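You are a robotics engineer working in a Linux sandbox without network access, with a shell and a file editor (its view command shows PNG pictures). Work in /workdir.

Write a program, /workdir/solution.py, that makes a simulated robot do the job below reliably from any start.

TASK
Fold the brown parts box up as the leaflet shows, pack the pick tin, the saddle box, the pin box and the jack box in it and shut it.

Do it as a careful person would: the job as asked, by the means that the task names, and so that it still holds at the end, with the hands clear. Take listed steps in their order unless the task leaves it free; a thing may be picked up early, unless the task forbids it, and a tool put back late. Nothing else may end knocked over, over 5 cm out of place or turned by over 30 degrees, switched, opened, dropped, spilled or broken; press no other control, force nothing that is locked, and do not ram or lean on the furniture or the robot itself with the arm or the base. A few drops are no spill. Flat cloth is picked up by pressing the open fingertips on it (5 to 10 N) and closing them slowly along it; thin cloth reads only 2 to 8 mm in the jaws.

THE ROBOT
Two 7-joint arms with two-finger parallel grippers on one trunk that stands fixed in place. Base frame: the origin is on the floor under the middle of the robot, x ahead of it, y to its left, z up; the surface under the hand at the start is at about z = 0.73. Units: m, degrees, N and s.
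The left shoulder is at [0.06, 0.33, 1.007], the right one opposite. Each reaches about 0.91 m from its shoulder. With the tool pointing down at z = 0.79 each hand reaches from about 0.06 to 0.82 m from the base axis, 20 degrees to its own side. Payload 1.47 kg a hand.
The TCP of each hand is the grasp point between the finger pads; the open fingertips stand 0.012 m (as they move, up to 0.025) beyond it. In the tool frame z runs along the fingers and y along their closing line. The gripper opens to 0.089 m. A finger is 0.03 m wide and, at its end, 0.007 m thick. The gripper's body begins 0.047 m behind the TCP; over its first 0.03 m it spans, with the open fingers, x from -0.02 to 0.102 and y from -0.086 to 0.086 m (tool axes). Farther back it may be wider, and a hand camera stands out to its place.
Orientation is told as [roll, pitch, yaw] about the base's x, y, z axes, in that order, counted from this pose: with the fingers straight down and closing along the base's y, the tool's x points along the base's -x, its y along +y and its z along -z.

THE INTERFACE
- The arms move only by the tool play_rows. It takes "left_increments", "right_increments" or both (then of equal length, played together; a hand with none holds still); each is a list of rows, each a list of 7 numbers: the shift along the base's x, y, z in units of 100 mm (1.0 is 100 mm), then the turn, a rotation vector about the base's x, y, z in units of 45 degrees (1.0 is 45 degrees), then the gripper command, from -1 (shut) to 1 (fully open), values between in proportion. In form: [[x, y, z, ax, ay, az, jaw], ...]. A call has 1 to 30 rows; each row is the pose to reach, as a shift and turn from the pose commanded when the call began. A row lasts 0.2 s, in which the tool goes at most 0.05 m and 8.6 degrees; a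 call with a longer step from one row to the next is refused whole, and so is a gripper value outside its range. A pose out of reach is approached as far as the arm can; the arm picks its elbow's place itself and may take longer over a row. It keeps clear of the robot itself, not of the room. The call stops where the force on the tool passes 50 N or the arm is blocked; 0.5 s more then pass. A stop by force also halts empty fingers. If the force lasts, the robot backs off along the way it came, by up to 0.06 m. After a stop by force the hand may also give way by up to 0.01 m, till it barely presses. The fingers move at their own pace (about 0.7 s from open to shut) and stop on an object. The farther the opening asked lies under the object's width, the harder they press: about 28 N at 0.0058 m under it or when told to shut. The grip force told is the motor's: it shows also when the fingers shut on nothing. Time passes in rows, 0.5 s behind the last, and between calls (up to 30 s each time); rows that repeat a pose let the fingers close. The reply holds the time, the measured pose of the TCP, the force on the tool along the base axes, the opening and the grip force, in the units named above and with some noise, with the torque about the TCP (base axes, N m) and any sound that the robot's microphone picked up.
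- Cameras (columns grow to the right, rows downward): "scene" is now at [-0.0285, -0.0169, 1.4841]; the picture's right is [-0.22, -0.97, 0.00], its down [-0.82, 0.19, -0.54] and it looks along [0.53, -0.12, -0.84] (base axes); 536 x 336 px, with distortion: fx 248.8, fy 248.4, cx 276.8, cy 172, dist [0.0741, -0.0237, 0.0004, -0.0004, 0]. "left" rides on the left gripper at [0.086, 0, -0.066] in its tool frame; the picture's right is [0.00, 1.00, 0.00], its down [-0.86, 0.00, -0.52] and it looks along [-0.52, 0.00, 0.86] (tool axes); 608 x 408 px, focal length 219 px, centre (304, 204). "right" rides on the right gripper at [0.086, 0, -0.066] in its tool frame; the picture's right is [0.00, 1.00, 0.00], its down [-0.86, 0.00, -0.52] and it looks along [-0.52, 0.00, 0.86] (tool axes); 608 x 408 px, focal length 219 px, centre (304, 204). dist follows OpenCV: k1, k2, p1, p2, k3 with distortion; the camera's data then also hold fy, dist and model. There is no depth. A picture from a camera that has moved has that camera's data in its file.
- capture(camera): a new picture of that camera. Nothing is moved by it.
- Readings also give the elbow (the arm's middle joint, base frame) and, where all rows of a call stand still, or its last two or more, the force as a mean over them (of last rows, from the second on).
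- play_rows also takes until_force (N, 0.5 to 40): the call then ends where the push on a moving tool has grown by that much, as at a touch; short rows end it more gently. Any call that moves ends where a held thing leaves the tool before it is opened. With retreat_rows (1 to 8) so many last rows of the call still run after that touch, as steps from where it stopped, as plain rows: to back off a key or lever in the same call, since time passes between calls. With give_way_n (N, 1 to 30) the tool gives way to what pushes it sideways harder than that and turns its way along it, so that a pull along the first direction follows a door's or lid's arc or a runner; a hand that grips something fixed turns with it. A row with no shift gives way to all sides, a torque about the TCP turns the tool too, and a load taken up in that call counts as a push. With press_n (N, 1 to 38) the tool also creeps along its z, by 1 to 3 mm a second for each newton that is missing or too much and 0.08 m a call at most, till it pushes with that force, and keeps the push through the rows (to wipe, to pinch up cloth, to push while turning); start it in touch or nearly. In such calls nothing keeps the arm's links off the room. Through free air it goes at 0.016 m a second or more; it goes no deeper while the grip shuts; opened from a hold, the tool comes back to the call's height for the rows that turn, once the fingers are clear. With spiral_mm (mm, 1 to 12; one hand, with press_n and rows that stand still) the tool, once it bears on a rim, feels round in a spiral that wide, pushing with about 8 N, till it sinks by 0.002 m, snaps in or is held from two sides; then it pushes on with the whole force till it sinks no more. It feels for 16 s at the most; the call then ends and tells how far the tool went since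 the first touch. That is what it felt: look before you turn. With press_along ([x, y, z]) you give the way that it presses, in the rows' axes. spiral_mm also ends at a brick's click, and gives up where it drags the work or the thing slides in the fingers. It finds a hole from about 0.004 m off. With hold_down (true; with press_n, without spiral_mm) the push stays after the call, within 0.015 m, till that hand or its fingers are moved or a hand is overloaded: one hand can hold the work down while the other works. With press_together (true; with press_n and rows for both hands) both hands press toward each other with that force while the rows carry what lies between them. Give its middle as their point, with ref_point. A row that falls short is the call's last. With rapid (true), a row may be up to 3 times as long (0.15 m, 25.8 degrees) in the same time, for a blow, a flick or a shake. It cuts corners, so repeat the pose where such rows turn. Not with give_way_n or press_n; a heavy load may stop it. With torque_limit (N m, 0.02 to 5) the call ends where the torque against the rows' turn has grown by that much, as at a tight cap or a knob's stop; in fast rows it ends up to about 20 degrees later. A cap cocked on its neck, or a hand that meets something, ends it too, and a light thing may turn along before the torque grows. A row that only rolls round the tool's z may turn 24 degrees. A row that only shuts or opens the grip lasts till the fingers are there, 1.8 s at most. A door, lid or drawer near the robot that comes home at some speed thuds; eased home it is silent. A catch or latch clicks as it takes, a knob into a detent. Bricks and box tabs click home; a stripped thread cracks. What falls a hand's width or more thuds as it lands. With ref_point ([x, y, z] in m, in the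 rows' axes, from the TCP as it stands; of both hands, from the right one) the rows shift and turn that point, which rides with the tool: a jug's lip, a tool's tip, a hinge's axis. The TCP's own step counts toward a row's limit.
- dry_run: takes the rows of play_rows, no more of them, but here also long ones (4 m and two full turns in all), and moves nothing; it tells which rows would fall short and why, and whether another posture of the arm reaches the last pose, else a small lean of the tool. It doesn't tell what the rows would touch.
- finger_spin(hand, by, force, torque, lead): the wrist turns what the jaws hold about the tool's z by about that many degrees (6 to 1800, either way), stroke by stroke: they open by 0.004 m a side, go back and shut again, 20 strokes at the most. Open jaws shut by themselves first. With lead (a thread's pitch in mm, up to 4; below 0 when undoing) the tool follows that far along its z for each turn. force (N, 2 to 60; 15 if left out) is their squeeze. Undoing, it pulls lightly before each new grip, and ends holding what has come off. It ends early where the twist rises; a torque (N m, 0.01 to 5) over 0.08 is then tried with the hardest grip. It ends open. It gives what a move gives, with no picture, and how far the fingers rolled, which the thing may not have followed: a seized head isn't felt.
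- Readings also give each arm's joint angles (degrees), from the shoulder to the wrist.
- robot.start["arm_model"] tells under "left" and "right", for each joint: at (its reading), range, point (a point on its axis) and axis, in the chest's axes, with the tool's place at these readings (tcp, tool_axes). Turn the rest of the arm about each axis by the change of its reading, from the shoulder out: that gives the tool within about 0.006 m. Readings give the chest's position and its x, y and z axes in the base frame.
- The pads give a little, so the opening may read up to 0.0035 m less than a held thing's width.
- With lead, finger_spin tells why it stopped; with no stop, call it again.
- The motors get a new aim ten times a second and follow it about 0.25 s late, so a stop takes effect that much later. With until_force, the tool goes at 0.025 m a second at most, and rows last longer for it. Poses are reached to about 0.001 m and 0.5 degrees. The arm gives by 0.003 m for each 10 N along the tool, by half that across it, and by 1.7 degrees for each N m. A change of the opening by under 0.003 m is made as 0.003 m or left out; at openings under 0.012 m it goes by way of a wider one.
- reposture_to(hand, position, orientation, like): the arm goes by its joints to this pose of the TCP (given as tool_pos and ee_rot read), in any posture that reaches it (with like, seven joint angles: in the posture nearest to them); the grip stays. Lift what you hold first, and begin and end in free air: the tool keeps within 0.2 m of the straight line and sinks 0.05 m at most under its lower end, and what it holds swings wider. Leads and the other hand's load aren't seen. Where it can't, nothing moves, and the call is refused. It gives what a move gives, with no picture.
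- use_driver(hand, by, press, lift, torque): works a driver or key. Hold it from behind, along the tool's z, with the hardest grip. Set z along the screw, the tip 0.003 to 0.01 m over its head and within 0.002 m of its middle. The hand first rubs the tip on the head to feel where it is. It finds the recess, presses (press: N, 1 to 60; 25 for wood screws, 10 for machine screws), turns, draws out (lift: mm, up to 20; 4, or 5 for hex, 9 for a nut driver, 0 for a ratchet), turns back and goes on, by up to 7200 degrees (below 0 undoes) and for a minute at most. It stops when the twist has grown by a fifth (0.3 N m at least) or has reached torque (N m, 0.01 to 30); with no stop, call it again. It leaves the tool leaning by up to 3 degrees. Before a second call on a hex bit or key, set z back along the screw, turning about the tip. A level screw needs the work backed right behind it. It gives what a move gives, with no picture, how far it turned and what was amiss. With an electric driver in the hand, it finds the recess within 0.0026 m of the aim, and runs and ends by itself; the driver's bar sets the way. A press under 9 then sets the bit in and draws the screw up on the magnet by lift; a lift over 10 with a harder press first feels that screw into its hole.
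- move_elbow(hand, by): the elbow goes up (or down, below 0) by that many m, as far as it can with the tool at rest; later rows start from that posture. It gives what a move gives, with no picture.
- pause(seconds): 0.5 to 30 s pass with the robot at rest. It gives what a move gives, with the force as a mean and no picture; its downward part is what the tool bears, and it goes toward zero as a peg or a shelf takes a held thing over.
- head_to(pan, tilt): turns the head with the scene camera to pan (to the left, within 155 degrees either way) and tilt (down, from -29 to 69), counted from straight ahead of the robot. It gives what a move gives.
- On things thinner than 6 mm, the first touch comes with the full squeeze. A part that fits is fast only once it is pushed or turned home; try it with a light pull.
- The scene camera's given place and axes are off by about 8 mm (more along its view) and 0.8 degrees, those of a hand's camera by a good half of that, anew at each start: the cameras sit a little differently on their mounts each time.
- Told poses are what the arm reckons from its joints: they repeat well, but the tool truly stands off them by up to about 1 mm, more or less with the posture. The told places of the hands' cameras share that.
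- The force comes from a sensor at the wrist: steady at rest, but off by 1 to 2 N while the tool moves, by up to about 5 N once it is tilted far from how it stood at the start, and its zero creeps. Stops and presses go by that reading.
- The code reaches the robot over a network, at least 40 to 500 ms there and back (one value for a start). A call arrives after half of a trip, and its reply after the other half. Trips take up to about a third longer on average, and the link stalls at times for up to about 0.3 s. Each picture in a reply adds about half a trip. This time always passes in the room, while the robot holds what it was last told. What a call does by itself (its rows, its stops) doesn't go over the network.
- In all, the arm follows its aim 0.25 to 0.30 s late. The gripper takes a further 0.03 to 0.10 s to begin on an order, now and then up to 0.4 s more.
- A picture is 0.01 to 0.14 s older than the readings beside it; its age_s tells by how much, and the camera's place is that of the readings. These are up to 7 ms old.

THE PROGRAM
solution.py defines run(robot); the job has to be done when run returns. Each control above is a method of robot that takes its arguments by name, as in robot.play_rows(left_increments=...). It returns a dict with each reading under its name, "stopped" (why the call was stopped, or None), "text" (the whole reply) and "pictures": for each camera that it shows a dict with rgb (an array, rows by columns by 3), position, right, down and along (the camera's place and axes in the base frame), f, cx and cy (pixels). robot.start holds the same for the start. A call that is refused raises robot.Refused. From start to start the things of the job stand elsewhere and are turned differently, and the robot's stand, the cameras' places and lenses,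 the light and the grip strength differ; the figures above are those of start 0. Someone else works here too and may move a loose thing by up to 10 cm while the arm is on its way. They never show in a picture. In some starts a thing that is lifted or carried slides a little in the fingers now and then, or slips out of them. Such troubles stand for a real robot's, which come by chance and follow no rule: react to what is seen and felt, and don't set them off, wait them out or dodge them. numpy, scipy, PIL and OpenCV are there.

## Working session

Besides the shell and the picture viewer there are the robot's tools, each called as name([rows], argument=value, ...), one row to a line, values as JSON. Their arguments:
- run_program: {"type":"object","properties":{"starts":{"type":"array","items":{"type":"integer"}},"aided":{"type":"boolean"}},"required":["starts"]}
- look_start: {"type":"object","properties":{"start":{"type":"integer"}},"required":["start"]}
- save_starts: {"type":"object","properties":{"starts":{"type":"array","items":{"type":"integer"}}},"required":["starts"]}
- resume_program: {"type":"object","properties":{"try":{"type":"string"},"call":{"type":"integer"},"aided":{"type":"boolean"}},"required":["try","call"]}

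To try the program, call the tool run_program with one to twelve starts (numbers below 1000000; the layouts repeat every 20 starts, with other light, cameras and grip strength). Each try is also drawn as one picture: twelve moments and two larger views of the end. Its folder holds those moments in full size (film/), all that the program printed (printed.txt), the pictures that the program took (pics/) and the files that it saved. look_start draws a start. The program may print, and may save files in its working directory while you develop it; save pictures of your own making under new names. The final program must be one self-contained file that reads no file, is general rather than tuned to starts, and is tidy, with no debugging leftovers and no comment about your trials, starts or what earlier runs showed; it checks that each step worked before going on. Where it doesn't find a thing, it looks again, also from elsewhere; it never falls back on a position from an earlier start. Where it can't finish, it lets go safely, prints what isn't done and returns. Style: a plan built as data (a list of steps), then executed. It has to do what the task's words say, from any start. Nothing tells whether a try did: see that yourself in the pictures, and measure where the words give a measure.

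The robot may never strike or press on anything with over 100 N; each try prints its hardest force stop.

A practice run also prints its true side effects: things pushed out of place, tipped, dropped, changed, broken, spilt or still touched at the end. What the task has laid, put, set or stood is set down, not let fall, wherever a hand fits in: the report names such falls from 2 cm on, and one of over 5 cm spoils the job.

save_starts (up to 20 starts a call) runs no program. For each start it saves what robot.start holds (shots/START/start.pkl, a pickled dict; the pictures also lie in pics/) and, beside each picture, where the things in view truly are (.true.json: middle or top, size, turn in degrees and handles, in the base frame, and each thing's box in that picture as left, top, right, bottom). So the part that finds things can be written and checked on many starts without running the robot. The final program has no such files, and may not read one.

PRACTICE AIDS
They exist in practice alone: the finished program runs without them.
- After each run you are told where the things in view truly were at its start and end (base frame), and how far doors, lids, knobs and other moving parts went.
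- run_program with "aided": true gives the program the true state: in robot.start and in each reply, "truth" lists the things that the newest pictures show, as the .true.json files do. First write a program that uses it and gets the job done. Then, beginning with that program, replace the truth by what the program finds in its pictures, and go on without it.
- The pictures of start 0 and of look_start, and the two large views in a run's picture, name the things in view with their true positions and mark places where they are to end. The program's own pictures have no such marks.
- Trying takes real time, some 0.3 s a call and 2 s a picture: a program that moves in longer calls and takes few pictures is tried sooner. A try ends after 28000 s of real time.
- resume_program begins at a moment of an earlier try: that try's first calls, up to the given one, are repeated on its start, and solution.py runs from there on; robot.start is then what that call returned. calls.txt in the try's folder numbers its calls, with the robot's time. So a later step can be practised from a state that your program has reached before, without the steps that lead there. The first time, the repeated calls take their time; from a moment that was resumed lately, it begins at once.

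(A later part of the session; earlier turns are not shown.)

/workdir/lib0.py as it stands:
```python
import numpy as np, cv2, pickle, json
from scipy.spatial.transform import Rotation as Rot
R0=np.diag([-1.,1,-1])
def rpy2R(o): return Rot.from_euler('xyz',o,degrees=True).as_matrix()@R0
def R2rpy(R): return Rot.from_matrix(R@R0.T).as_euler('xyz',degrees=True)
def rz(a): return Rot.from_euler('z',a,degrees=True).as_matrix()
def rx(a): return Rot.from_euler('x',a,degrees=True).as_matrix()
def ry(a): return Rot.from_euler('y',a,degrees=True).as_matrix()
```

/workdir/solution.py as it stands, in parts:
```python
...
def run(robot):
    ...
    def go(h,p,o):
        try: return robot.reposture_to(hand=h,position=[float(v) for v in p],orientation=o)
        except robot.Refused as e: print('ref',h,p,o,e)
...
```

```bash
cd /workdir; cat >> lib0.py <<'E'
def project(p,X):
    d=np.asarray(X,float)-p['position']
    z=d@p['along']; x=d@p['right']/z; y=d@p['down']/z
    if 'dist' in p and p.get('dist') is not None:
        k1,k2,p1,p2,k3=p['dist']; r2=x*x+y*y; s=1+k1*r2+k2*r2**2+k3*r2**3
        x,y=x*s+2*p1*x*y+p2*(r2+2*x*x), y*s+p1*(r2+2*y*y)+2*p2*x*y
    return np.stack([p['f']*x+p['cx'],p.get('fy',p['f'])*y+p['cy']],-1),z
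def rectify(p,O,U,V,ur,vr,res):
    u=np.arange(ur[0],ur[1],res); v=np.arange(vr[1],vr[0],-res)
    X=O+u[None,:,None]*np.array(U)+v[:,None,None]*np.array(V)
    uv,z=project(p,X); uv[z<=0]=-10
    return cv2.remap(np.ascontiguousarray(p['rgb'][...,::-1]),uv[...,0].astype('f4')-.5,uv[...,1].astype('f4')-.5,cv2.INTER_CUBIC)
def grid(im,ur,vr,res,step=0.01,col=(0,255,255)):
    im=im.copy(); o=im.copy()
    for u in np.arange(np.ceil(ur[0]/step-1e-6)*step,ur[1],step):
        x=int(round((u-ur[0])/res)); cv2.line(o,(x,0),(x,im.shape[0]),col,1)
    for v in np.arange(np.ceil(vr[0]/step-1e-6)*step,vr[1],step):
        y=int(round((vr[1]-v)/res)); cv2.line(o,(0,y),(im.shape[1],y),col,1)
    im=cv2.addWeighted(im,.75,o,.25,0)
    for u in np.arange(np.ceil(ur[0]/step/2-1e-6)*step*2,ur[1],step*2):
        cv2.putText(im,f'{u*1000:.0f}',(int((u-ur[0])/res)-8,10),0,.35,(0,0,255),1)
    for v in np.arange(np.ceil(vr[0]/step/2-1e-6)*step*2,vr[1],step*2):
        cv2.putText(im,f'{v*1000:.0f}',(0,int((vr[1]-v)/res)+4),0,.35,(0,0,255),1)
    return im
E
python3 - <<'E'
from lib0 import *
o=pickle.load(open('runs/003_start0/out.pkl','rb'))
B=rz(-104); c=np.array([.424,0,.733])
ur=(-.15,.15); vr=(-.19,.30); res=.0005
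im=rectify(o['b0'],c,B[:,0],B[:,1],ur,vr,res)
a=grid(im,ur,vr,res)
ur=(-.15,.02); vr=(-.19,-.04); res=.0005/1.633
b=grid(rectify(o['b1'],c,B[:,0],B[:,1],ur,vr,res),ur,vr,res)
vr=(.04,.19)
d=grid(rectify(o['b3'],c,B[:,0],B[:,1],ur,vr,res),ur,vr,res)
e=np.vstack([d,b]); h=min(len(e),len(a))
cv2.imwrite('v/a.png',np.hstack([a[:h],e[:h]]))
ims=[]
for n in ['f1','f0','f-1','fs']:
    r=o[n+'_r']; R=rpy2R(r['right_ee_rot']); P=np.array(r['right_tool_pos'])
    ur=(-.09,.09); vr=(-.04,.12); res=.0003
    if n!='fs': im=rectify(o[n],P,R[:,1],-R[:,2],ur,vr,res)
    else: ur=(-.06,.12); im=rectify(o[n],P,R[:,0],-R[:,2],ur,vr,res)
    ims.append(grid(np.clip(255*(im/255.)**.6,0,255).astype('u1'),ur,vr,res)[:,:600])
cv2.imwrite('v/b.png',np.vstack([np.hstack(ims[:2]),np.hstack(ims[2:])]))
E
```

```text
(no output)
```

View /workdir/v/a.png

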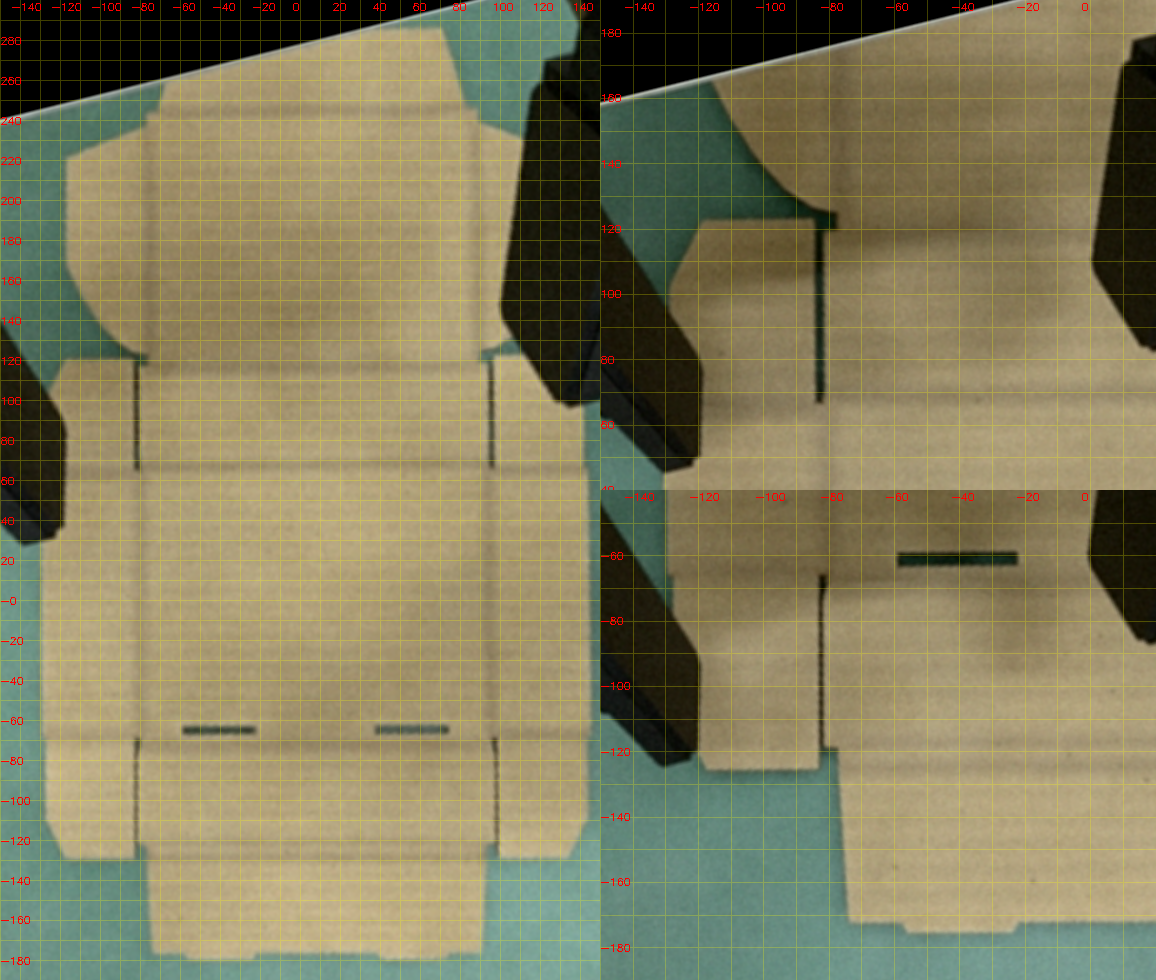

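View /workdir/v/b.png

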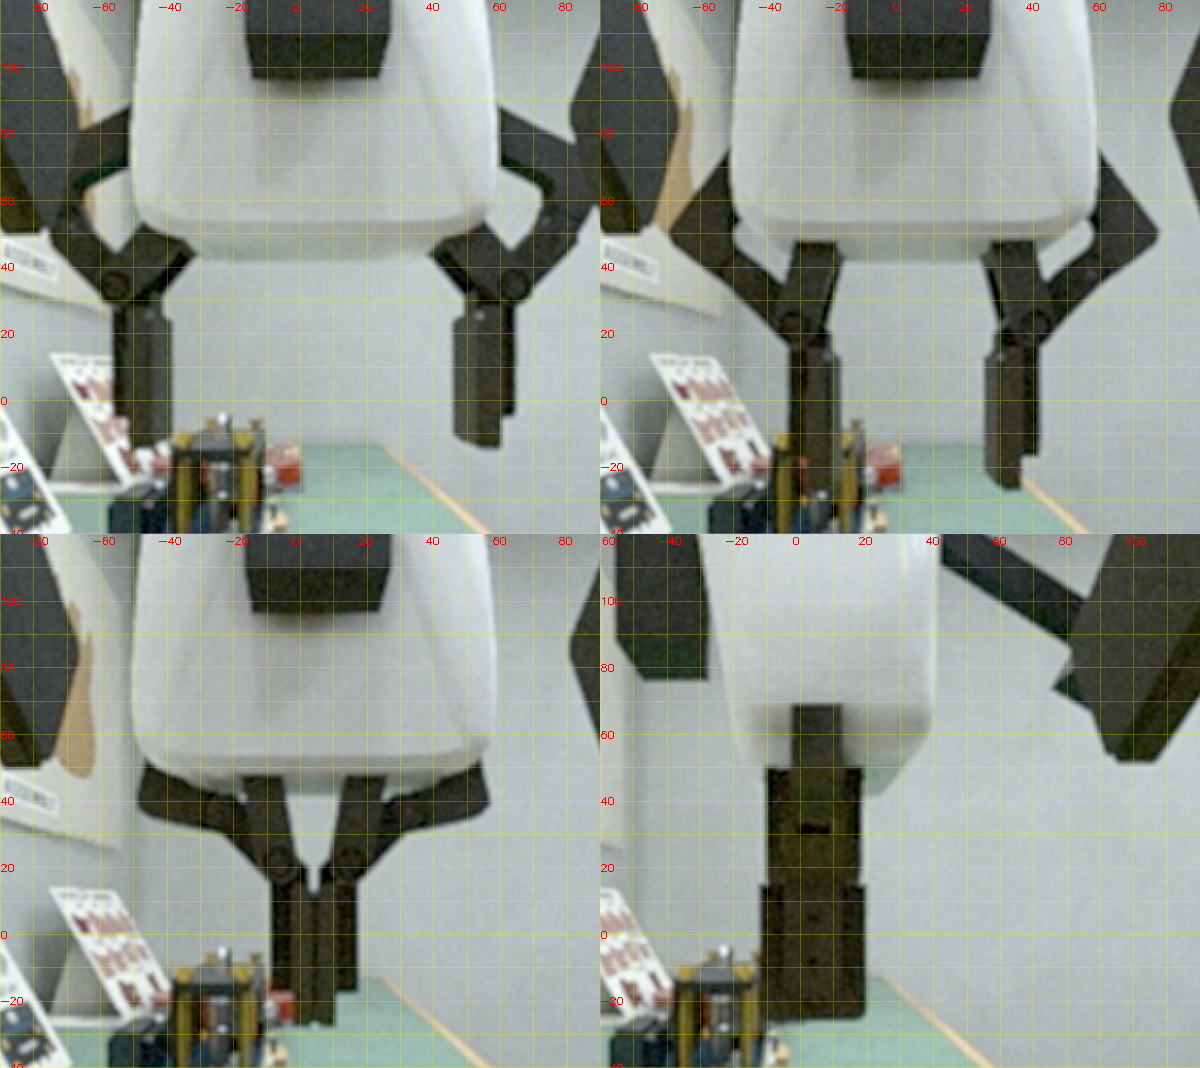

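```bash
cd /workdir
mkdir -p src; cat > src/motion.py <<'E'
import numpy as np
import cv2
from scipy.spatial.transform import Rotation as Rot

MM = 1e-3
DOWN = np.diag([-1.0, 1.0, -1.0])
FULL = 0.0889


def rot(axis, deg):
    return Rot.from_euler(axis, deg, degrees=True).as_matrix()


def tip_length(gap):
    side = 0.03547 - (FULL - gap) / 2
    return 0.012 + np.sqrt(0.055 ** 2 - side ** 2) - 0.04204


class Pose:
    """A hand's pose: the point between the fingers' ends, the tool's axes and the opening."""

    def __init__(self, tip, axes, gap):
        self.tip, self.axes, self.gap = np.array(tip, float), np.array(axes, float), float(gap)

    @property
    def tcp(self):
        return self.tip - self.axes[:, 2] * tip_length(self.gap)

    def shifted(self, by):
        return Pose(self.tip + by, self.axes, self.gap)

    def opened(self, gap):
        return Pose(self.tip, self.axes, gap)

    def toward(self, other, part):
        turn = Rot.from_matrix(other.axes @ self.axes.T).as_rotvec()
        return Pose(self.tip + part * (other.tip - self.tip), Rot.from_rotvec(part * turn).as_matrix() @ self.axes,
                    self.gap + part * (other.gap - self.gap))


def angle_between(a, b):
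    return np.degrees(Rot.from_matrix(a @ b.T).magnitude())


class Arms:
    def __init__(self, robot):
        self.robot, self.last = robot, robot.start
        self.aim = {h: self.measured(h) for h in ("left", "right")}

    def measured(self, hand, gap=None):
        axes = Rot.from_euler("xyz", self.last[hand + "_ee_rot"], degrees=True).as_matrix() @ DOWN
        gap = min(FULL, max(0.0, self.last[hand + "_opening"])) if gap is None else gap
        return Pose(np.array(self.last[hand + "_tool_pos"]) + axes[:, 2] * tip_length(gap), axes, gap)

    def force(self, hand):
        return np.array(self.last[hand + "_ft_force"])

    def rows(self, hand, poses):
        base = self.aim[hand]
        return [[*map(float, (p.tcp - base.tcp) * 10),
                 *map(float, Rot.from_matrix(p.axes @ base.axes.T).as_rotvec(degrees=True) / 45),
                 float(np.clip(2 * p.gap / FULL - 1, -1, 1))] for p in poses]

    def play(self, poses, **options):
        count = len(next(iter(poses.values())))
        for first in range(0, count, 30):
            part = {h: p[first:first + 30] for h, p in poses.items()}
            self.last = self.robot.play_rows(**{h + "_increments": self.rows(h, p) for h, p in part.items()}, **options)
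            for h, p in part.items():
                self.aim[h] = self.measured(h, p[-1].gap) if self.last["stopped"] or "press_n" in options else p[-1]
            if self.last["stopped"]:
                break
        return self.last["stopped"]

    def move(self, ways, speed=0.2, turn=40.0, rest=0, **options):
        ways = {h: w if isinstance(w, list) else [w] for h, w in ways.items()}
        length = max(len(w) for w in ways.values())
        ways = {h: [self.aim[h]] + w + [w[-1]] * (length - len(w)) for h, w in ways.items()}
        poses = {h: [] for h in ways}
        for i in range(length):
            seconds = max(max(np.linalg.norm(w[i + 1].tcp - w[i].tcp) / speed, np.linalg.norm(w[i + 1].tip - w[i].tip) / speed,
                              angle_between(w[i + 1].axes, w[i].axes) / turn,
                              abs(w[i + 1].gap - w[i].gap) / 0.1) for w in ways.values())
            n = max(1, int(np.ceil(seconds / 0.2 - 1e-6)))
            for h, w in ways.items():
                poses[h] += [w[i].toward(w[i + 1], (k + 1) / n) for k in range(n)]
        return self.play({h: p + [p[-1]] * rest for h, p in poses.items()}, **options)

    def jump(self, hand, pose, like=None):
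        angles = Rot.from_matrix(pose.axes @ DOWN).as_euler("xyz", degrees=True)
        tcp = pose.opened(self.aim[hand].gap).tcp
        more = {} if like is None else {"like": [float(v) for v in like]}
        self.last = self.robot.reposture_to(hand=hand, position=[float(v) for v in tcp], orientation=[float(v) for v in angles], **more)
        self.aim[hand] = self.measured(hand, self.aim[hand].gap)
E
cat > src/dev.py <<'E'

import pickle, time
np.set_printoptions(precision=1, suppress=True, linewidth=200)
def truth(robot, cams=('scene',)):
    out={}
    for c in cams:
        r=robot.capture(camera=c)
        for t in r['truth']['things'] if isinstance(r['truth'],dict) else r['truth']: out[t['name'].replace('brown parts box ','')]=t
    return out
SH={'left side':'LS','right side':'RS','left front ear':'LFE','right front ear':'RFE','left back ear':'LBE','right back ear':'RBE','front wall':'FW','wall top':'WT','inner wall':'IW','back wall':'BW','lid':'LID','left lid wing':'LW','right lid wing':'RW','lid flap':'FL'}
def show(tag,T):
    b=T.get('brown parts box')
    print(tag,'box',b and (b['centre'],b['yaw'],b['tilt']),' '.join(f"{v}={T[k]['now']:.0f}" for k,v in SH.items() if k in T))
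def st(A,tag,hands=('left','right')):
    print(tag,A.last['stopped'],*[f"| {h[0]} tip {A.measured(h).tip*1e3} aimerr {(A.aim[h].tcp-A.measured(h).tcp)*1e3} F {A.force(h)} w {A.last[h+'_opening']*1e3:.1f}" for h in hands])
E
cat > exp.py <<'E'
def run(robot):
    A=Arms(robot); t0=time.time()
    L,R='left','right'
    c=np.array([.424,0,.733]); yaw=-104
    A.move({L:Pose([.42,.22,.80],DOWN,0),R:Pose([.424,-.1,.9],DOWN,FULL)}); st(A,'a')
    A.move({L:Pose([.42,.22,.745],DOWN,0),R:Pose(c+[0,0,.015],rot('z',-14)@DOWN,FULL)}); st(A,'b')
    A.move({L:Pose([.42,.22,.72],DOWN,0)},speed=.01,until_force=3); st(A,'touch'); print(A.last['text'][:200])
    A.move({L:A.aim[L]},rest=2); st(A,'still')
    A.move({L:Pose([.42,.22,.78],DOWN,0)}); st(A,'up')
    A.move({R:A.aim[R].shifted([0,0,-.025])},speed=.01,until_force=3); st(A,'touch')
    A.move({R:A.aim[R].shifted([0,0,-.002])},rest=2); st(A,'press')
    p=A.aim[R]
    A.move({R:Pose(p.tip+[0.02,0,0],DOWN,FULL)},speed=.02,turn=15); st(A,'slid')
    show('slid',truth(robot))
    c=np.array([.444,0,.7318])
    A.move({R:A.aim[R].shifted([0,0,.03])}); st(A,'up')
    A.move({R:Pose(c+[0,-.05,.015],rot('x',20)@rot('z',90)@DOWN,0)})
    A.move({R:A.aim[R].shifted([0,0,-.025])},speed=.01,until_force=3); st(A,'touch')
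    A.move({R:A.aim[R].shifted([0,0,-.004])},rest=2); st(A,'press')
    print('time',time.time()-t0)
E
cat > mk.sh <<'E'
#!/bin/bash
cd /workdir; cat src/motion.py src/dev.py exp.py > solution.py
E
chmod +x mk.sh; ./mk.sh
```

```text
(no output)
```

run_program(starts=[0], aided=true)

```text
start 0: the program ran to its end; ended at 24 s after 13 calls; force stops 0; side effects: none; picture: runs/004_start0/film.png
truly, at the start (base frame, m): brown parts box middle [0.424, 0.0, 0.731], turned -104.0 degrees; pick tin middle [0.458, -0.197, 0.738], turned 12.0 degrees; brown parts box inside top [0.425, -0.001, 0.733], turned -104.0 degrees; saddle box middle [0.362, -0.173, 0.738], turned 10.0 degrees; pin box middle [0.55, -0.21, 0.738], turned -13.0 degrees; jack box middle [0.416, -0.293, 0.739], turned -17.0 degrees; brown parts box left side middle [0.45, 0.108, 0.731], turned to 0.0 degrees (shut 90.0, open 0.0); brown parts box left back ear middle [0.541, 0.085, 0.731], turned to 0.0 degrees (shut 90.0, open 0.0); brown parts box back wall middle [0.515, -0.022, 0.731], turned to -0.0 degrees (shut 90.0, open 0.0); brown parts box left front ear middle [0.358, 0.13, 0.731], turned to -0.0 degrees (shut 90.0, open 0.0); brown parts box front wall middle [0.332, 0.022, 0.731], turned to -0.0 degrees (shut 90.0, open 0.0); brown parts box wall top middle [0.305, 0.029, 0.731], turned to -0.0 degrees (shut 90.0, open 0.0); thumb nut middle [0.508, -0.572, 0.896], turned -90.0 degrees; brown parts box left lid wing middle [0.627, 0.053, 0.731], turned to 0.0 degrees (shut 90.0, open 0.0); brown parts box lid middle [0.601, -0.044, 0.731], turned to -0.0 degrees (shut 90.0, open 0.0); brown parts box right side middle [0.397, -0.108, 0.731], turned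 to 0.0 degrees (shut 90.0, open 0.0)
truly, at the end (base frame, m): brown parts box middle [0.424, 0.0, 0.731], turned -104.0 degrees; pick tin middle [0.458, -0.197, 0.738], turned 12.0 degrees; brown parts box inside top [0.425, -0.001, 0.733], turned -104.0 degrees; saddle box middle [0.362, -0.173, 0.738], turned 10.0 degrees; pin box middle [0.55, -0.21, 0.738], turned -13.0 degrees; jack box middle [0.416, -0.293, 0.739], turned -17.0 degrees; brown parts box right side middle [0.397, -0.108, 0.731], turned to 0.0 degrees (shut 90.0, open 0.0); brown parts box right back ear middle [0.488, -0.13, 0.731], turned to 0.0 degrees (shut 90.0, open 0.0); brown parts box back wall middle [0.515, -0.022, 0.731], turned to -0.0 degrees (shut 90.0, open 0.0); brown parts box left front ear middle [0.358, 0.13, 0.731], turned to -0.0 degrees (shut 90.0, open 0.0); brown parts box left side middle [0.45, 0.108, 0.731], turned to 0.0 degrees (shut 90.0, open 0.0); brown parts box right lid wing middle [0.58, -0.142, 0.731], turned to 0.0 degrees (shut 90.0, open 0.0); brown parts box right front ear middle [0.305, -0.085, 0.731], turned to -0.0 degrees (shut 90.0, open 0.0); brown parts box lid middle [0.601, -0.044, 0.731], turned to -0.0 degrees (shut 90.0, open 0.0); brown parts box front wall middle [0.332, 0.022, 0.731], turned to -0.0 degrees (shut 90.0, open 0.0); brown parts box left back ear middle [0.541, 0.085, 0.731], turned to 0.0 degrees (shut 90.0, open 0.0)
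truly, parts that move: brown parts box left side turns from 90 (shut) to 0 (open) degrees: 0 at the start, 0 to 0 on the way, 0 at the end; brown parts box left back ear turns from 90 (shut) to 0 (open) degrees: 0 at the start, 0 to 0 on the way, 0 at the end; brown parts box back wall turns from 90 (shut) to 0 (open) degrees: -0 at the start, -0 to -0 on the way, -0 at the end; brown parts box left front ear turns from 90 (shut) to 0 (open) degrees: -0 at the start, -0 to -0 on the way, -0 at the end; brown parts box front wall turns from 90 (shut) to 0 (open) degrees: -0 at the start, -0 to -0 on the way, -0 at the end; brown parts box wall top turns from 90 (shut) to 0 (open) degrees: -0 at the start, -0 to -0 on the way, -0 at the end; brown parts box left lid wing turns from 90 (shut) to 0 (open) degrees: 0 at the start, 0 to 0 on the way, 0 at the end; brown parts box lid turns from 90 (shut) to 0 (open) degrees: -0 at the start, -0 to -0 on the way, -0 at the end
a None | l tip [419.3 220.1 799.4] aimerr [ 0.6 -0.1  0.6] F [0.  0.1 0.2] w 0.0 | r tip [423.7 -99.6 900. ] aimerr [ 0.3 -0.4 -0. ] F [ 0.2 -0.8  0.3] w 88.8
b None | l tip [419.5 219.7 766.8] aimerr [  0.4   0.3 -21.8] F [-0.3  0.   0.1] w 0.0 | r tip [424.  -47.3 818.4] aimerr [  0.   47.2 -70.4] F [0.1 0.1 0. ] w 88.8
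touch None | l tip [420.5 219.8 741.6] aimerr [ -0.6   0.2 -21.6] F [0. 0. 0.] w 0.0 | r tip [424.  -47.  818.8] aimerr [  0.   47.  -70.8] F [ 0.1  0.1 -0.1] w 88.8
time_s: 6.8
left_tool_pos: [0.4206, 0.2198, 0.7658]
left_ee_rot: [0.1, 0.2, 0.0]
left_ft_force: [0.0, 0.0, 0.0]
left_wrist_torque: [0.0, -0.01, 0.01]
left_opening: 0.0
left_finger_force: 21.7
left_joi
still None | l tip [420.7 219.8 741.9] aimerr [ -0.7   0.2 -21.9] F [-0.1  0.1  0.2] w 0.0 | r tip [424.  -47.  818.8] aimerr [  0.   47.  -70.8] F [0.  0.1 0. ] w 88.8
up None | l tip [419.6 220.  802. ] aimerr [  0.4   0.  -22. ] F [ 0.2  0.1 -0.2] w 0.0 | r tip [424.  -46.8 818.8] aimerr [  0.   46.8 -70.8] F [ 0.1  0.1 -0.1] w 88.8
touch None | l tip [419.7 220.  801.8] aimerr [  0.2   0.  -21.8] F [-0.1 -0.1 -0.1] w 0.0 | r tip [422.2 -45.5 792.3] aimerr [  1.8  45.5 -69.3] F [ 0.4 -0.3  0.3] w 88.8
press None | l tip [419.9 220.  801.8] aimerr [  0.1   0.  -21.8] F [ 0.   0.1 -0.1] w 0.0 | r tip [421.4 -45.6 790.6] aimerr [  2.6  45.6 -69.6] F [ 0.1  0.2 -0.2] w 88.8
slid None | l tip [419.9 220.  801.8] aimerr [  0.1   0.  -21.8] F [-0.1  0.1 -0.1] w 0.0 | r tip [443.6 -46.7 791.8] aimerr [  0.4  46.7 -70.8] F [ 0.2 -0.1 -0.2] w 88.8
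slid box ([0.424, 0.0, 0.731], -104.0, 0) LS=0 RS=0 LFE=-0 RFE=-0 LBE=0 RBE=0 FW=-0 WT=-0 BW=-0 LID=-0
up None | l tip [419.8 220.  801.8] aimerr [  0.2   0.  -21.8] F [ 0.   0.  -0.1] w 0.0 | r tip [443.3 -46.6 822. ] aimerr [  0.7  46.6 -71. ] F [-0.1 -0.2  0.2] w 88.8
touch None | l tip [419.8 220.  801.8] aimerr [  0.1   0.  -21.8] F [-0.1  0.3 -0.1] w 0.0 | r tip [444.1 -96.5 792.2] aimerr [  0.1  46.5 -70.4] F [ 0.1 -0.7  0.4] w 0.0
press None | l tip [419.7 220.  801.8] aimerr [  0.2   0.  -21.8] F [0. 0. 0.] w 0.0 | r tip [444.3 -96.3 788.4] aimerr [ -0.1  46.3 -70.6] F [0.2 0.  0.2] w 0.0
time 7.974432945251465
```

```bash
cd /workdir; cat runs/004_start0/calls.txt; cat > exp.py <<'E'
def run(robot):
    A=Arms(robot); t0=time.time()
    L,R='left','right'
    c=np.array([.424,0,.733]); yaw=-104
    A.move({L:Pose([.42,.22,.80],DOWN,0),R:Pose([.424,-.1,.9],DOWN,FULL)}); st(A,'a')
    pl=Pose([.42,.22,.745],DOWN,0); pr=Pose(c+[0,0,.015],rot('z',-14)@DOWN,FULL)
    print(robot.dry_run(right_increments=A.rows(R,[pr])))
    A.move({L:pl,R:pr}); st(A,'b'); print({k:v for k,v in A.last.items() if k not in('truth','text')}); print(A.last['text'])
E
./mk.sh
```

```text
1 2.1 s play_rows
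2 3.5 s play_rows
3 6.8 s play_rows
4 8.0 s play_rows
5 9.1 s play_rows
6 12.5 s play_rows
7 14.0 s play_rows
8 15.6 s play_rows
9 15.7 s capture
10 16.5 s play_rows
11 19.5 s play_rows
12 22.7 s play_rows
13 23.9 s play_rows
```

run_program(starts=[0])

```text
start 0: the program ran to its end; ended at 4 s after 3 calls; force stops 0; side effects: none; picture: runs/005_start0/film.png
truly, at the start (base frame, m): brown parts box middle [0.424, 0.0, 0.731], turned -104.0 degrees; pick tin middle [0.458, -0.197, 0.738], turned 12.0 degrees; brown parts box inside top [0.425, -0.001, 0.733], turned -104.0 degrees; saddle box middle [0.362, -0.173, 0.738], turned 10.0 degrees; pin box middle [0.55, -0.21, 0.738], turned -13.0 degrees; jack box middle [0.416, -0.293, 0.739], turned -17.0 degrees; brown parts box left side middle [0.45, 0.108, 0.731], turned to 0.0 degrees (shut 90.0, open 0.0); brown parts box left back ear middle [0.541, 0.085, 0.731], turned to 0.0 degrees (shut 90.0, open 0.0); brown parts box back wall middle [0.515, -0.022, 0.731], turned to -0.0 degrees (shut 90.0, open 0.0); brown parts box left front ear middle [0.358, 0.13, 0.731], turned to -0.0 degrees (shut 90.0, open 0.0); brown parts box front wall middle [0.332, 0.022, 0.731], turned to -0.0 degrees (shut 90.0, open 0.0); brown parts box wall top middle [0.305, 0.029, 0.731], turned to -0.0 degrees (shut 90.0, open 0.0); thumb nut middle [0.508, -0.572, 0.896], turned -90.0 degrees; brown parts box left lid wing middle [0.627, 0.053, 0.731], turned to 0.0 degrees (shut 90.0, open 0.0); brown parts box lid middle [0.601, -0.044, 0.731], turned to -0.0 degrees (shut 90.0, open 0.0); brown parts box right side middle [0.397, -0.108, 0.731], turned to 0.0 degrees (shut 90.0, open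 0.0)
truly, at the end (base frame, m): brown parts box middle [0.424, 0.0, 0.731], turned -104.0 degrees; pick tin middle [0.458, -0.197, 0.738], turned 12.0 degrees; brown parts box inside top [0.425, -0.001, 0.733], turned -104.0 degrees; saddle box middle [0.362, -0.173, 0.738], turned 10.0 degrees; pin box middle [0.55, -0.21, 0.738], turned -13.0 degrees; jack box middle [0.416, -0.293, 0.739], turned -17.0 degrees; brown parts box right side middle [0.397, -0.108, 0.731], turned to 0.0 degrees (shut 90.0, open 0.0); brown parts box left front ear middle [0.358, 0.13, 0.731], turned to -0.0 degrees (shut 90.0, open 0.0); brown parts box left side middle [0.45, 0.108, 0.731], turned to 0.0 degrees (shut 90.0, open 0.0); brown parts box back wall middle [0.515, -0.022, 0.731], turned to -0.0 degrees (shut 90.0, open 0.0); brown parts box right back ear middle [0.488, -0.13, 0.731], turned to 0.0 degrees (shut 90.0, open 0.0); brown parts box front wall middle [0.332, 0.022, 0.731], turned to -0.0 degrees (shut 90.0, open 0.0); brown parts box right front ear middle [0.305, -0.085, 0.731], turned to -0.0 degrees (shut 90.0, open 0.0); brown parts box wall top middle [0.305, 0.029, 0.731], turned to -0.0 degrees (shut 90.0, open 0.0); brown parts box left back ear middle [0.541, 0.085, 0.731], turned to 0.0 degrees (shut 90.0, open 0.0); brown parts box inner wall middle [0.279, 0.035, 0.731], turned to -0.0 degrees (shut 90.0, open 0.0)
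truly, parts that move: brown parts box left side turns from 90 (shut) to 0 (open) degrees: 0 at the start, 0 to 0 on the way, 0 at the end; brown parts box left back ear turns from 90 (shut) to 0 (open) degrees: 0 at the start, 0 to 0 on the way, 0 at the end; brown parts box back wall turns from 90 (shut) to 0 (open) degrees: -0 at the start, -0 to -0 on the way, -0 at the end; brown parts box left front ear turns from 90 (shut) to 0 (open) degrees: -0 at the start, -0 to -0 on the way, -0 at the end; brown parts box front wall turns from 90 (shut) to 0 (open) degrees: -0 at the start, -0 to -0 on the way, -0 at the end; brown parts box wall top turns from 90 (shut) to 0 (open) degrees: -0 at the start, -0 to -0 on the way, -0 at the end; brown parts box left lid wing turns from 90 (shut) to 0 (open) degrees: 0 at the start, 0 to 0 on the way, 0 at the end; brown parts box lid turns from 90 (shut) to 0 (open) degrees: -0 at the start, -0 to -0 on the way, -0 at the end
 reaches the last pose)', 'right hand would fall short': 'row 1 (row 1: joint 7 at its end (1 is at the shoulder); short by 0.084 m and 7.0 degrees; another posture of the arm reaches the last pose)', 'pictures': {}}
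b None | l tip [420.3 219.6 766.9] aimerr [ -0.4   0.4 -21.9] F [-0.2  0.   0.4] w 0.0 | r tip [423.8 -46.8 818.1] aimerr [  0.2  46.7 -70.1] F [ 0.2  0.2 -0.1] w 88.8
{'stopped': None, 'time_s': 3.6, 'left_tool_pos': [0.4204, 0.2196, 0.7911], 'left_ee_rot': [0.1, 0.2, 0.0], 'left_ft_force': [-0.2, 0.0, 0.4], 'left_wrist_torque': [-0.01, -0.02, 0.0], 'left_opening': 0.0, 'left_finger_force': 21.8, 'left_joint angles': [20.4, 2.5, -3.3, 147.9, 0.2, 29.8, -163.1], 'left_elbow': [0.122, 0.3098, 1.297], 'right_tool_pos': [0.4238, -0.0467, 0.8301], 'right_ee_rot': [-0.4, -0.1, -7.5], 'right_ft_force': [0.2, 0.2, -0.1], 'right_wrist_torque': [-0.04, 0.02, 0.0], 'right_opening': 0.0888, 'right_finger_force': 0.1, 'right_joint angles': [-70.6, -96.9, 76.2, 122.0, 88.2, 105.3, 175.5], 'right_elbow': [0.0112, -0.0369, 0.9841], 'right hand out of reach, approached as far as the arm can': 'row 3 (row 3: joint 7 at its end (1 is at the shoulder); short by 0.012 m and 1.0 degrees)', "left joints allow a turn about the tool's z of": [10.0, -340.0], "right joints allow a turn about the tool's z of": [0.0, -350.0], 'chest position': [-0.0001, -0.0001, 1.0072], 'chest axes': [[1.0, 0.0, 0.0], [0.0, 1.0, 0.0], [0.0, 0.0, 1.0]], 'head pan, tilt': [-13.0, 57.2], 'pictures': {}}
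time_s: 3.6
left_tool_pos: [0.4204, 0.2196, 0.7911]
left_ee_rot: [0.1, 0.2, 0.0]
left_ft_force: [-0.2, 0.0, 0.4]
left_wrist_torque: [-0.01, -0.02, 0.0]
left_opening: 0.0
left_finger_force: 21.8
left_joint angles: [20.4, 2.5, -3.3, 147.9, 0.2, 29.8, -163.1]
left_elbow: [0.122, 0.3098, 1.297]
right_tool_pos: [0.4238, -0.0467, 0.8301]
right_ee_rot: [-0.4, -0.1, -7.5]
right_ft_force: [0.2, 0.2, -0.1]
right_wrist_torque: [-0.04, 0.02, 0.0]
right_opening: 0.0888
right_finger_force: 0.1
right_joint angles: [-70.6, -96.9, 76.2, 122.0, 88.2, 105.3, 175.5]
right_elbow: [0.0112, -0.0369, 0.9841]
right hand out of reach, approached as far as the arm can: row 3 (row 3: joint 7 at its end (1 is at the shoulder); short by 0.012 m and 1.0 degrees)
left joints allow a turn about the tool's z of: [10.0, -340.0]
right joints allow a turn about the tool's z of: [0.0, -350.0]
chest position: [-0.0001, -0.0001, 1.0072]
chest axes: [[1.0, 0.0, 0.0], [0.0, 1.0, 0.0], [0.0, 0.0, 1.0]]
head pan, tilt: [-13.0, 57.2]
```

```bash
cd /workdir
python3 - <<'E'
s=open('/workdir/src/motion.py').read()
s=s.replace('''class Arms:
    def __init__(self, robot):
        self.robot, self.last = robot, robot.start
''','''class Chain:
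    """One arm's kinematics, in the base frame."""

    def __init__(self, model, chest, chest_axes):
        self.zero, self.limits = np.radians(model["at"]), np.radians(model["range"])
        self.points = chest + np.array(model["point"]) @ chest_axes
        self.spin = np.array(model["axis"]) @ chest_axes
        self.spin /= np.linalg.norm(self.spin, axis=1)[:, None]
        self.tcp = chest + np.array(model["tcp"]) @ chest_axes
        self.axes = Rot.from_matrix((np.array(model["tool_axes"]) @ chest_axes).T).as_matrix()

    def forward(self, q):
        turns = Rot.from_rotvec(self.spin * (q - self.zero)[:, None]).as_matrix()
        r, t, points, spins = np.eye(3), np.zeros(3), [], []
        for turn, point, spin in zip(turns, self.points, self.spin):
            points.append(r @ point + t)
            spins.append(r @ spin)
            r, t = r @ turn, t + r @ (point - turn @ point)
        return r @ self.tcp + t, r @ self.axes, np.array(points), np.array(spins)

    def solve(self, pose, q, rest, margin=0.1):
        """Joint angles that reach the pose, drawn toward the rest posture; None if there are none near q."""
        weight = np.array([0.3, 0.3, 1.0, 0.0, 0.3, 0.1, 0.02])
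        for step in range(80):
            tcp, axes, points, spins = self.forward(q)
            error = np.r_[pose.tcp - tcp, 0.3 * Rot.from_matrix(pose.axes @ axes.T).as_rotvec()]
            if step > 25 and np.linalg.norm(error) < 5e-4:
                return q
            jac = np.vstack([np.cross(spins, tcp - points).T, 0.3 * spins.T])
            inverse = jac.T @ np.linalg.inv(jac @ jac.T + 1e-4 * np.eye(6))
            change = inverse @ error + (step < 25) * 0.5 * (np.eye(7) - inverse @ jac) @ (weight * (rest - q))
            change *= min(1.0, 0.4 / (np.abs(change).max() + 1e-9))
            q = np.clip(q + change, self.limits[:, 0] + margin, self.limits[:, 1] - margin)
        return None

    def posture(self, pose):
        """An elbow-up posture with a straight forearm and the last joint well inside its range."""
        reach = pose.tcp - 0.25 * pose.axes[:, 2] - self.points[0]
        swing = np.arctan2(reach[1], reach[0]) * self.spin[0, 2]
        rest = np.r_[swing, np.radians([15, 0, 115, 0, 60, 0])]
        best = None
        for roll in (0, 2, -2):
            for bend in (1, -0.6):
                q = self.solve(pose, np.r_[rest[:5], bend, roll], rest)
                if q is not None:
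                    cost = np.sum(np.array([0.3, 0.3, 1, 0, 0.5, 0.1, 0.1]) * (q - rest) ** 2)
                    if best is None or cost < best[0]:
                        best = cost, q
        return None if best is None else np.degrees(best[1])


class Arms:
    def __init__(self, robot):
        self.robot, self.last = robot, robot.start
        chest, chest_axes = np.array(self.last["chest position"]), np.array(self.last["chest axes"])
        self.chain = {h: Chain(m, chest, chest_axes) for h, m in self.last["arm_model"].items()}
''')
s=s.replace('''            for h, p in part.items():
                self.aim[h] = self.measured(h, p[-1].gap) if self.last["stopped"] or "press_n" in options else p[-1]
            if self.last["stopped"]:
                break
        return self.last["stopped"]
''','''            short = [v for k, v in self.last.items() if "out of reach" in k]
            why = self.last["stopped"] or (short[0] if short else None)
            for h, p in part.items():
                self.aim[h] = self.measured(h, p[-1].gap) if why or "press_n" in options else p[-1]
            if short:
                print("SHORT", short)
            if why:
                break
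        return why
''')
s=s.replace('''        more = {} if like is None''','''        like = self.chain[hand].posture(pose) if like is None else like
        more = {} if like is None''')
open('/workdir/src/motion.py','w').write(s)
E
cat > t.py <<'E'
exec(open('src/motion.py').read())
import pickle,time
np.set_printoptions(precision=0,suppress=True)
class Rb: start=pickle.load(open('shots/0/start.pkl','rb'))
A=Arms(Rb)
t=time.time()
for h,p,R in [('left',[.42,.22,.75],DOWN),('right',[.42,0,.75],DOWN),('right',[.42,0,.75],rot('z',180)@DOWN),('right',[.45,-.05,.75],rot('x',20)@rot('z',90)@DOWN),('right',[.45,-.05,.75],rot('x',40)@rot('z',-90)@DOWN),('left',[.7,0,.75],rot('z',90)@DOWN),('left',[.25,0,.75],rot('z',90)@DOWN),('left',[.4,0,.75],rot('y',-40)@rot('z',90)@DOWN),('left',[.5,0,.75],rot('y',40)@rot('z',90)@DOWN)]:
    print(h,p,A.chain[h].posture(Pose(p,R,0)))
print(time.time()-t)
E
python3 t.py
cat > exp.py <<'E'
def run(robot):
    A=Arms(robot); t0=time.time()
    L,R='left','right'
    c=np.array([.424,0,.733]); yaw=-104
    A.move({L:Pose([.42,.25,.80],DOWN,0)}); st(A,'a')
    A.jump(R,Pose(c+[0,0,.08],rot('z',166)@DOWN,FULL))
    A.move({L:Pose([.42,.25,.745],DOWN,0),R:Pose(c+[0,0,.015],rot('z',166)@DOWN,FULL)}); st(A,'b')
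    A.move({L:Pose([.42,.25,.72],DOWN,0)},speed=.01,until_force=3); st(A,'touch',[L])
    A.move({L:A.aim[L]},rest=2); st(A,'still',[L])
    A.move({L:Pose([.42,.25,.78],DOWN,0)}); st(A,'up',[L])
    A.move({R:A.aim[R].shifted([0,0,-.025])},speed=.01,until_force=3); st(A,'touch',[R])
    A.move({R:A.aim[R].shifted([0,0,-.002])},rest=2); st(A,'press',[R])
    p=A.aim[R]
    A.move({R:Pose(p.tip+[0.02,0,0],rot('z',180)@DOWN,FULL)},speed=.02,turn=15); st(A,'slid',[R])
    show('slid',truth(robot))
    c=np.array([.444,0,.7318])
    A.move({R:A.aim[R].shifted([0,0,.03])}); st(A,'up',[R])
    A.move({R:Pose(c+[0,-.05,.015],rot('x',20)@rot('z',90)@DOWN,0)})
    A.move({R:A.aim[R].shifted([0,0,-.025])},speed=.01,until_force=3); st(A,'touch',[R])
    A.move({R:A.aim[R].shifted([0,0,-.004])},rest=2); st(A,'press',[R])
    print('time',time.time()-t0)
E
./mk.sh
```

```text
left [0.42, 0.22, 0.75] [  17.    5.    0.  148.   -0.   26. -163.]
right [0.42, 0, 0.75] [  42.   21.    1.  124.   -1.   34. -137.]
right [0.42, 0, 0.75] [ 43.  21.  -1. 124.   0.  34.  42.]
right [0.45, -0.05, 0.75] [ 25.  18.   7. 134.  41.  23.  84.]
right [0.45, -0.05, 0.75] [  18.   20.    6.  134.   78.   35. -137.]
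left [0.7, 0, 0.75] [ 27.  71.   0.  37.  -0.  72. -63.]
left [0.25, 0, 0.75] [ 60.   6.   0. 148.  -0.  26. -30.]
left [0.4, 0, 0.75] [ 57.  17.  -4. 138. -92.  30.  49.]
left [0.5, 0, 0.75] [ 26.  68.   4.  46.  15. 102. -63.]
0.27455782890319824
```

run_program(starts=[0], aided=true)

```text
start 0: the program ran to its end; ended at 23 s after 14 calls; force stops 0; side effects: parts box is still touched; picture: runs/006_start0/film.png
truly, at the start (base frame, m): brown parts box middle [0.424, 0.0, 0.731], turned -104.0 degrees; pick tin middle [0.458, -0.197, 0.738], turned 12.0 degrees; brown parts box inside top [0.425, -0.001, 0.733], turned -104.0 degrees; saddle box middle [0.362, -0.173, 0.738], turned 10.0 degrees; pin box middle [0.55, -0.21, 0.738], turned -13.0 degrees; jack box middle [0.416, -0.293, 0.739], turned -17.0 degrees; brown parts box left side middle [0.45, 0.108, 0.731], turned to 0.0 degrees (shut 90.0, open 0.0); brown parts box left back ear middle [0.541, 0.085, 0.731], turned to 0.0 degrees (shut 90.0, open 0.0); brown parts box back wall middle [0.515, -0.022, 0.731], turned to -0.0 degrees (shut 90.0, open 0.0); brown parts box left front ear middle [0.358, 0.13, 0.731], turned to -0.0 degrees (shut 90.0, open 0.0); brown parts box front wall middle [0.332, 0.022, 0.731], turned to -0.0 degrees (shut 90.0, open 0.0); brown parts box wall top middle [0.305, 0.029, 0.731], turned to -0.0 degrees (shut 90.0, open 0.0); thumb nut middle [0.508, -0.572, 0.896], turned -90.0 degrees; brown parts box left lid wing middle [0.627, 0.053, 0.731], turned to 0.0 degrees (shut 90.0, open 0.0); brown parts box lid middle [0.601, -0.044, 0.731], turned to -0.0 degrees (shut 90.0, open 0.0); brown parts box right side middle [0.397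, -0.108, 0.731], turned to 0.0 degrees (shut 90.0, open 0.0)
truly, at the end (base frame, m): brown parts box middle [0.433, 0.0, 0.731], turned -101.0 degrees; pick tin middle [0.458, -0.197, 0.738], turned 12.0 degrees; brown parts box inside top [0.435, -0.001, 0.733], turned -101.0 degrees; saddle box middle [0.362, -0.173, 0.738], turned 10.0 degrees; pin box middle [0.55, -0.21, 0.738], turned -13.0 degrees; jack box middle [0.416, -0.293, 0.739], turned -17.0 degrees; brown parts box right side middle [0.412, -0.11, 0.732], turned to 0.0 degrees (shut 90.0, open 0.0); brown parts box right back ear middle [0.504, -0.127, 0.732], turned to 0.0 degrees (shut 90.0, open 0.0); brown parts box back wall middle [0.525, -0.018, 0.731], turned to 0.0 degrees (shut 90.0, open 0.0); brown parts box front wall middle [0.341, 0.017, 0.732], turned to 0.0 degrees (shut 90.0, open 0.0); brown parts box right front ear middle [0.319, -0.091, 0.732], turned to 0.0 degrees (shut 90.0, open 0.0); brown parts box left front ear middle [0.361, 0.127, 0.732], turned to 0.0 degrees (shut 90.0, open 0.0); brown parts box wall top middle [0.314, 0.023, 0.732], turned to -0.0 degrees (shut 90.0, open 0.0); brown parts box left side middle [0.454, 0.109, 0.732], turned to 0.0 degrees (shut 90.0, open 0.0); brown parts box right lid wing middle [0.596, -0.134, 0.732], turned to 0.0 degrees (shut 90.0, open 0.0); brown parts box lid middle [0.612, -0.035, 0.732], turned to -0.0 degrees (shut 90.0, open 0.0)
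truly, parts that move: brown parts box left side turns from 90 (shut) to 0 (open) degrees: 0 at the start, 0 to 0 on the way, 0 at the end; brown parts box left back ear turns from 90 (shut) to 0 (open) degrees: 0 at the start, 0 to 0 on the way, 0 at the end; brown parts box back wall turns from 90 (shut) to 0 (open) degrees: -0 at the start, -0 to -0 on the way, 0 at the end; brown parts box left front ear turns from 90 (shut) to 0 (open) degrees: -0 at the start, -0 to -0 on the way, 0 at the end; brown parts box front wall turns from 90 (shut) to 0 (open) degrees: -0 at the start, -0 to -0 on the way, 0 at the end; brown parts box wall top turns from 90 (shut) to 0 (open) degrees: -0 at the start, -0 to -0 on the way, -0 at the end; brown parts box left lid wing turns from 90 (shut) to 0 (open) degrees: 0 at the start, 0 to 0 on the way, 0 at the end; brown parts box lid turns from 90 (shut) to 0 (open) degrees: -0 at the start, -0 to -0 on the way, -0 at the end
a None | l tip [420.3 249.5 799.7] aimerr [-0.4  0.5  0.3] F [-0.3  0.1  0.2] w 0.0 | r tip [ 429.9 -316.2 1038.7] aimerr [ 0.1 -0.1  0. ] F [ 0.3 -0.3 -0.1] w 88.8
b None | l tip [419.6 249.7 745.1] aimerr [ 0.3  0.3 -0.1] F [0.  0.1 0.4] w 0.0 | r tip [424.7  -0.3 748. ] aimerr [-0.7  0.3 -0. ] F [-0.1 -0.2  0.7] w 88.8
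touch stopped in row 10 (left hand): the force on the tool changed by as much as was asked; the commanded pose now lies on the row's line, as far along as the tool got | l tip [419.9 250.  730. ] aimerr [0. 0. 0.] F [-0.2  0.   0.2] w 0.0
still None | l tip [420. 250. 730.] aimerr [-0.1  0.   0. ] F [-0.3  0.1  0.3] w 0.0
up None | l tip [419.7 249.8 780.1] aimerr [ 0.4  0.2 -0.1] F [-0.2  0.4  0.3] w 0.0
touch stopped in row 10 (right hand): the force on the tool changed by as much as was asked; the commanded pose now lies on the row's line, as far along as the tool got | r tip [424.5  -0.2 733.8] aimerr [0. 0. 0.] F [ 0.2 -0.5  0.6] w 88.8
press None | r tip [424.5  -0.4 733.6] aimerr [ 0.   0.2 -1.8] F [-0.4 -0.1  3.7] w 88.8
slid None | r tip [444.1  -0.1 733.7] aimerr [ 0.4 -0.1 -1.9] F [-2.  -0.1  4.9] w 88.8
slid box ([0.433, -0.001, 0.731], -101.0, 0) LS=0 RS=0 LFE=0 RFE=0 LBE=0 RBE=0 FW=0 WT=-0 IW=-0 BW=0
up None | r tip [444.3  -0.8 761.8] aimerr [0.2 0.6 0. ] F [0.3 0.3 0. ] w 88.8
touch stopped in row 7 (right hand): the force on the tool changed by as much as was asked; the commanded pose now lies on the row's line, as far along as the tool got | r tip [444.1 -49.9 738.6] aimerr [0. 0. 0.] F [ 0.3 -0.2  0.7] w 0.0
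press None | r tip [444.3 -49.8 738.3] aimerr [-0.2 -0.1 -3.7] F [-2.4 -1.6  8.4] w 0.0
time 9.481344938278198
```

```bash
cd /workdir; python3 - <<'E'
s=open('/workdir/src/dev.py').read()
s=s.replace("print(tag,A.last['stopped'],","print(tag,(A.last['stopped'] or '')[:18],")
s+='''
L,R='left','right'
PIV={'left side':(-86.5,0),'right side':(86.5,0),'back wall':(0,69.1),'front wall':(0,-69.1)}
class Fr:
    def __init__(s,xy,yaw): s.o=np.array([xy[0],xy[1],.73]); s.yaw=yaw; s.R=rot('z',yaw)
    def p(s,x,y,z): return s.o+s.R@np.array([x,y,z])*MM
    def pose(s,x,y,z,axes,gap=0): return Pose(s.p(x,y,z),s.R@axes,gap*MM)
    def inv(s,p): return s.R.T@(p-s.o)/MM
def frame(T):
    b=T['brown parts box']; pts=[((0,0),b['centre'][:2])]+[(v,T[k]['pivot'][:2]) for k,v in PIV.items() if k in T]
    a=np.array([p[0] for p in pts])*MM; c=np.array([p[1] for p in pts])
    am,cm=a.mean(0),c.mean(0); H=(a-am).T@(c-cm); yaw=np.degrees(np.arctan2(H[0,1]-H[1,0],H[0,0]+H[1,1])) if len(pts)>2 else b['yaw']
    yaw=b['yaw']+np.clip((yaw-b['yaw']+180)%360-180,-.5,.5)
    return Fr(cm-rot('z',yaw)[:2,:2]@am,yaw)
'''
open('/workdir/src/dev.py','w').write(s)
E
cat > exp.py <<'E'
def run(robot):
    A=Arms(robot); t0=time.time()
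    c=np.array([.424,0,.733]); yaw=-104
    A.move({L:Pose([.42,.28,.80],DOWN,0)})
    A.jump(R,Pose(c+[0,0,.08],rot('z',166)@DOWN,FULL))
    A.move({R:Pose(c+[0,0,.005],rot('z',166)@DOWN,FULL)})
    for dz,dx,dy in ((.005,.02,0),(.009,0.0,.02)):
        p=A.aim[R]
        A.move({R:Pose([*p.tip[:2],.733-dz],p.axes,FULL)},speed=.02,rest=2); st(A,'press',[R])
        p=A.aim[R]
        A.move({R:Pose(p.tip+[dx,dy,0],p.axes,FULL)},speed=.02,turn=15); st(A,'slid',[R])
        show('slid',truth(robot))
    p=A.aim[R]
    A.move({R:Pose(p.tip,rot('z',14)@p.axes,FULL)},speed=.02,turn=15); st(A,'turn',[R]); print(A.last['right_wrist_torque'])
    T=truth(robot); show('slid',T); F=frame(T)
    A.move({R:A.aim[R].shifted([0,0,.03])}); st(A,'up',[R])
    ax=rot('y',25)@rot('z',270)@DOWN
    A.move({R:F.pose(50,0,15,ax)})
    A.move({R:F.pose(50,0,-4,ax)},speed=.02,rest=2); st(A,'press',[R])
    ax=rot('z',90)@DOWN
    A.move({L:[F.pose(-150,0,20,ax),F.pose(-150,0,0.7,ax)]},speed=.1); st(A,'down',[L])
    A.move({L:F.pose(-135,0,0.7,ax)},speed=.005,until_force=3); st(A,'edge',[L]); e=F.inv(A.aim[L].tip); print(e)
    for a in (0,5,10,20,30,45,60):
        r=49.5-2.0
        A.move({L:F.pose(-86.5-7-r*np.cos(np.radians(a)),0,.7+r*np.sin(np.radians(a)),ax)},speed=.02,rest=2); st(A,f'a{a}',[L])
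        if a in(10,30,60): show('',truth(robot))
    print('time',time.time()-t0)
E
./mk.sh
```

```text
(no output)
```

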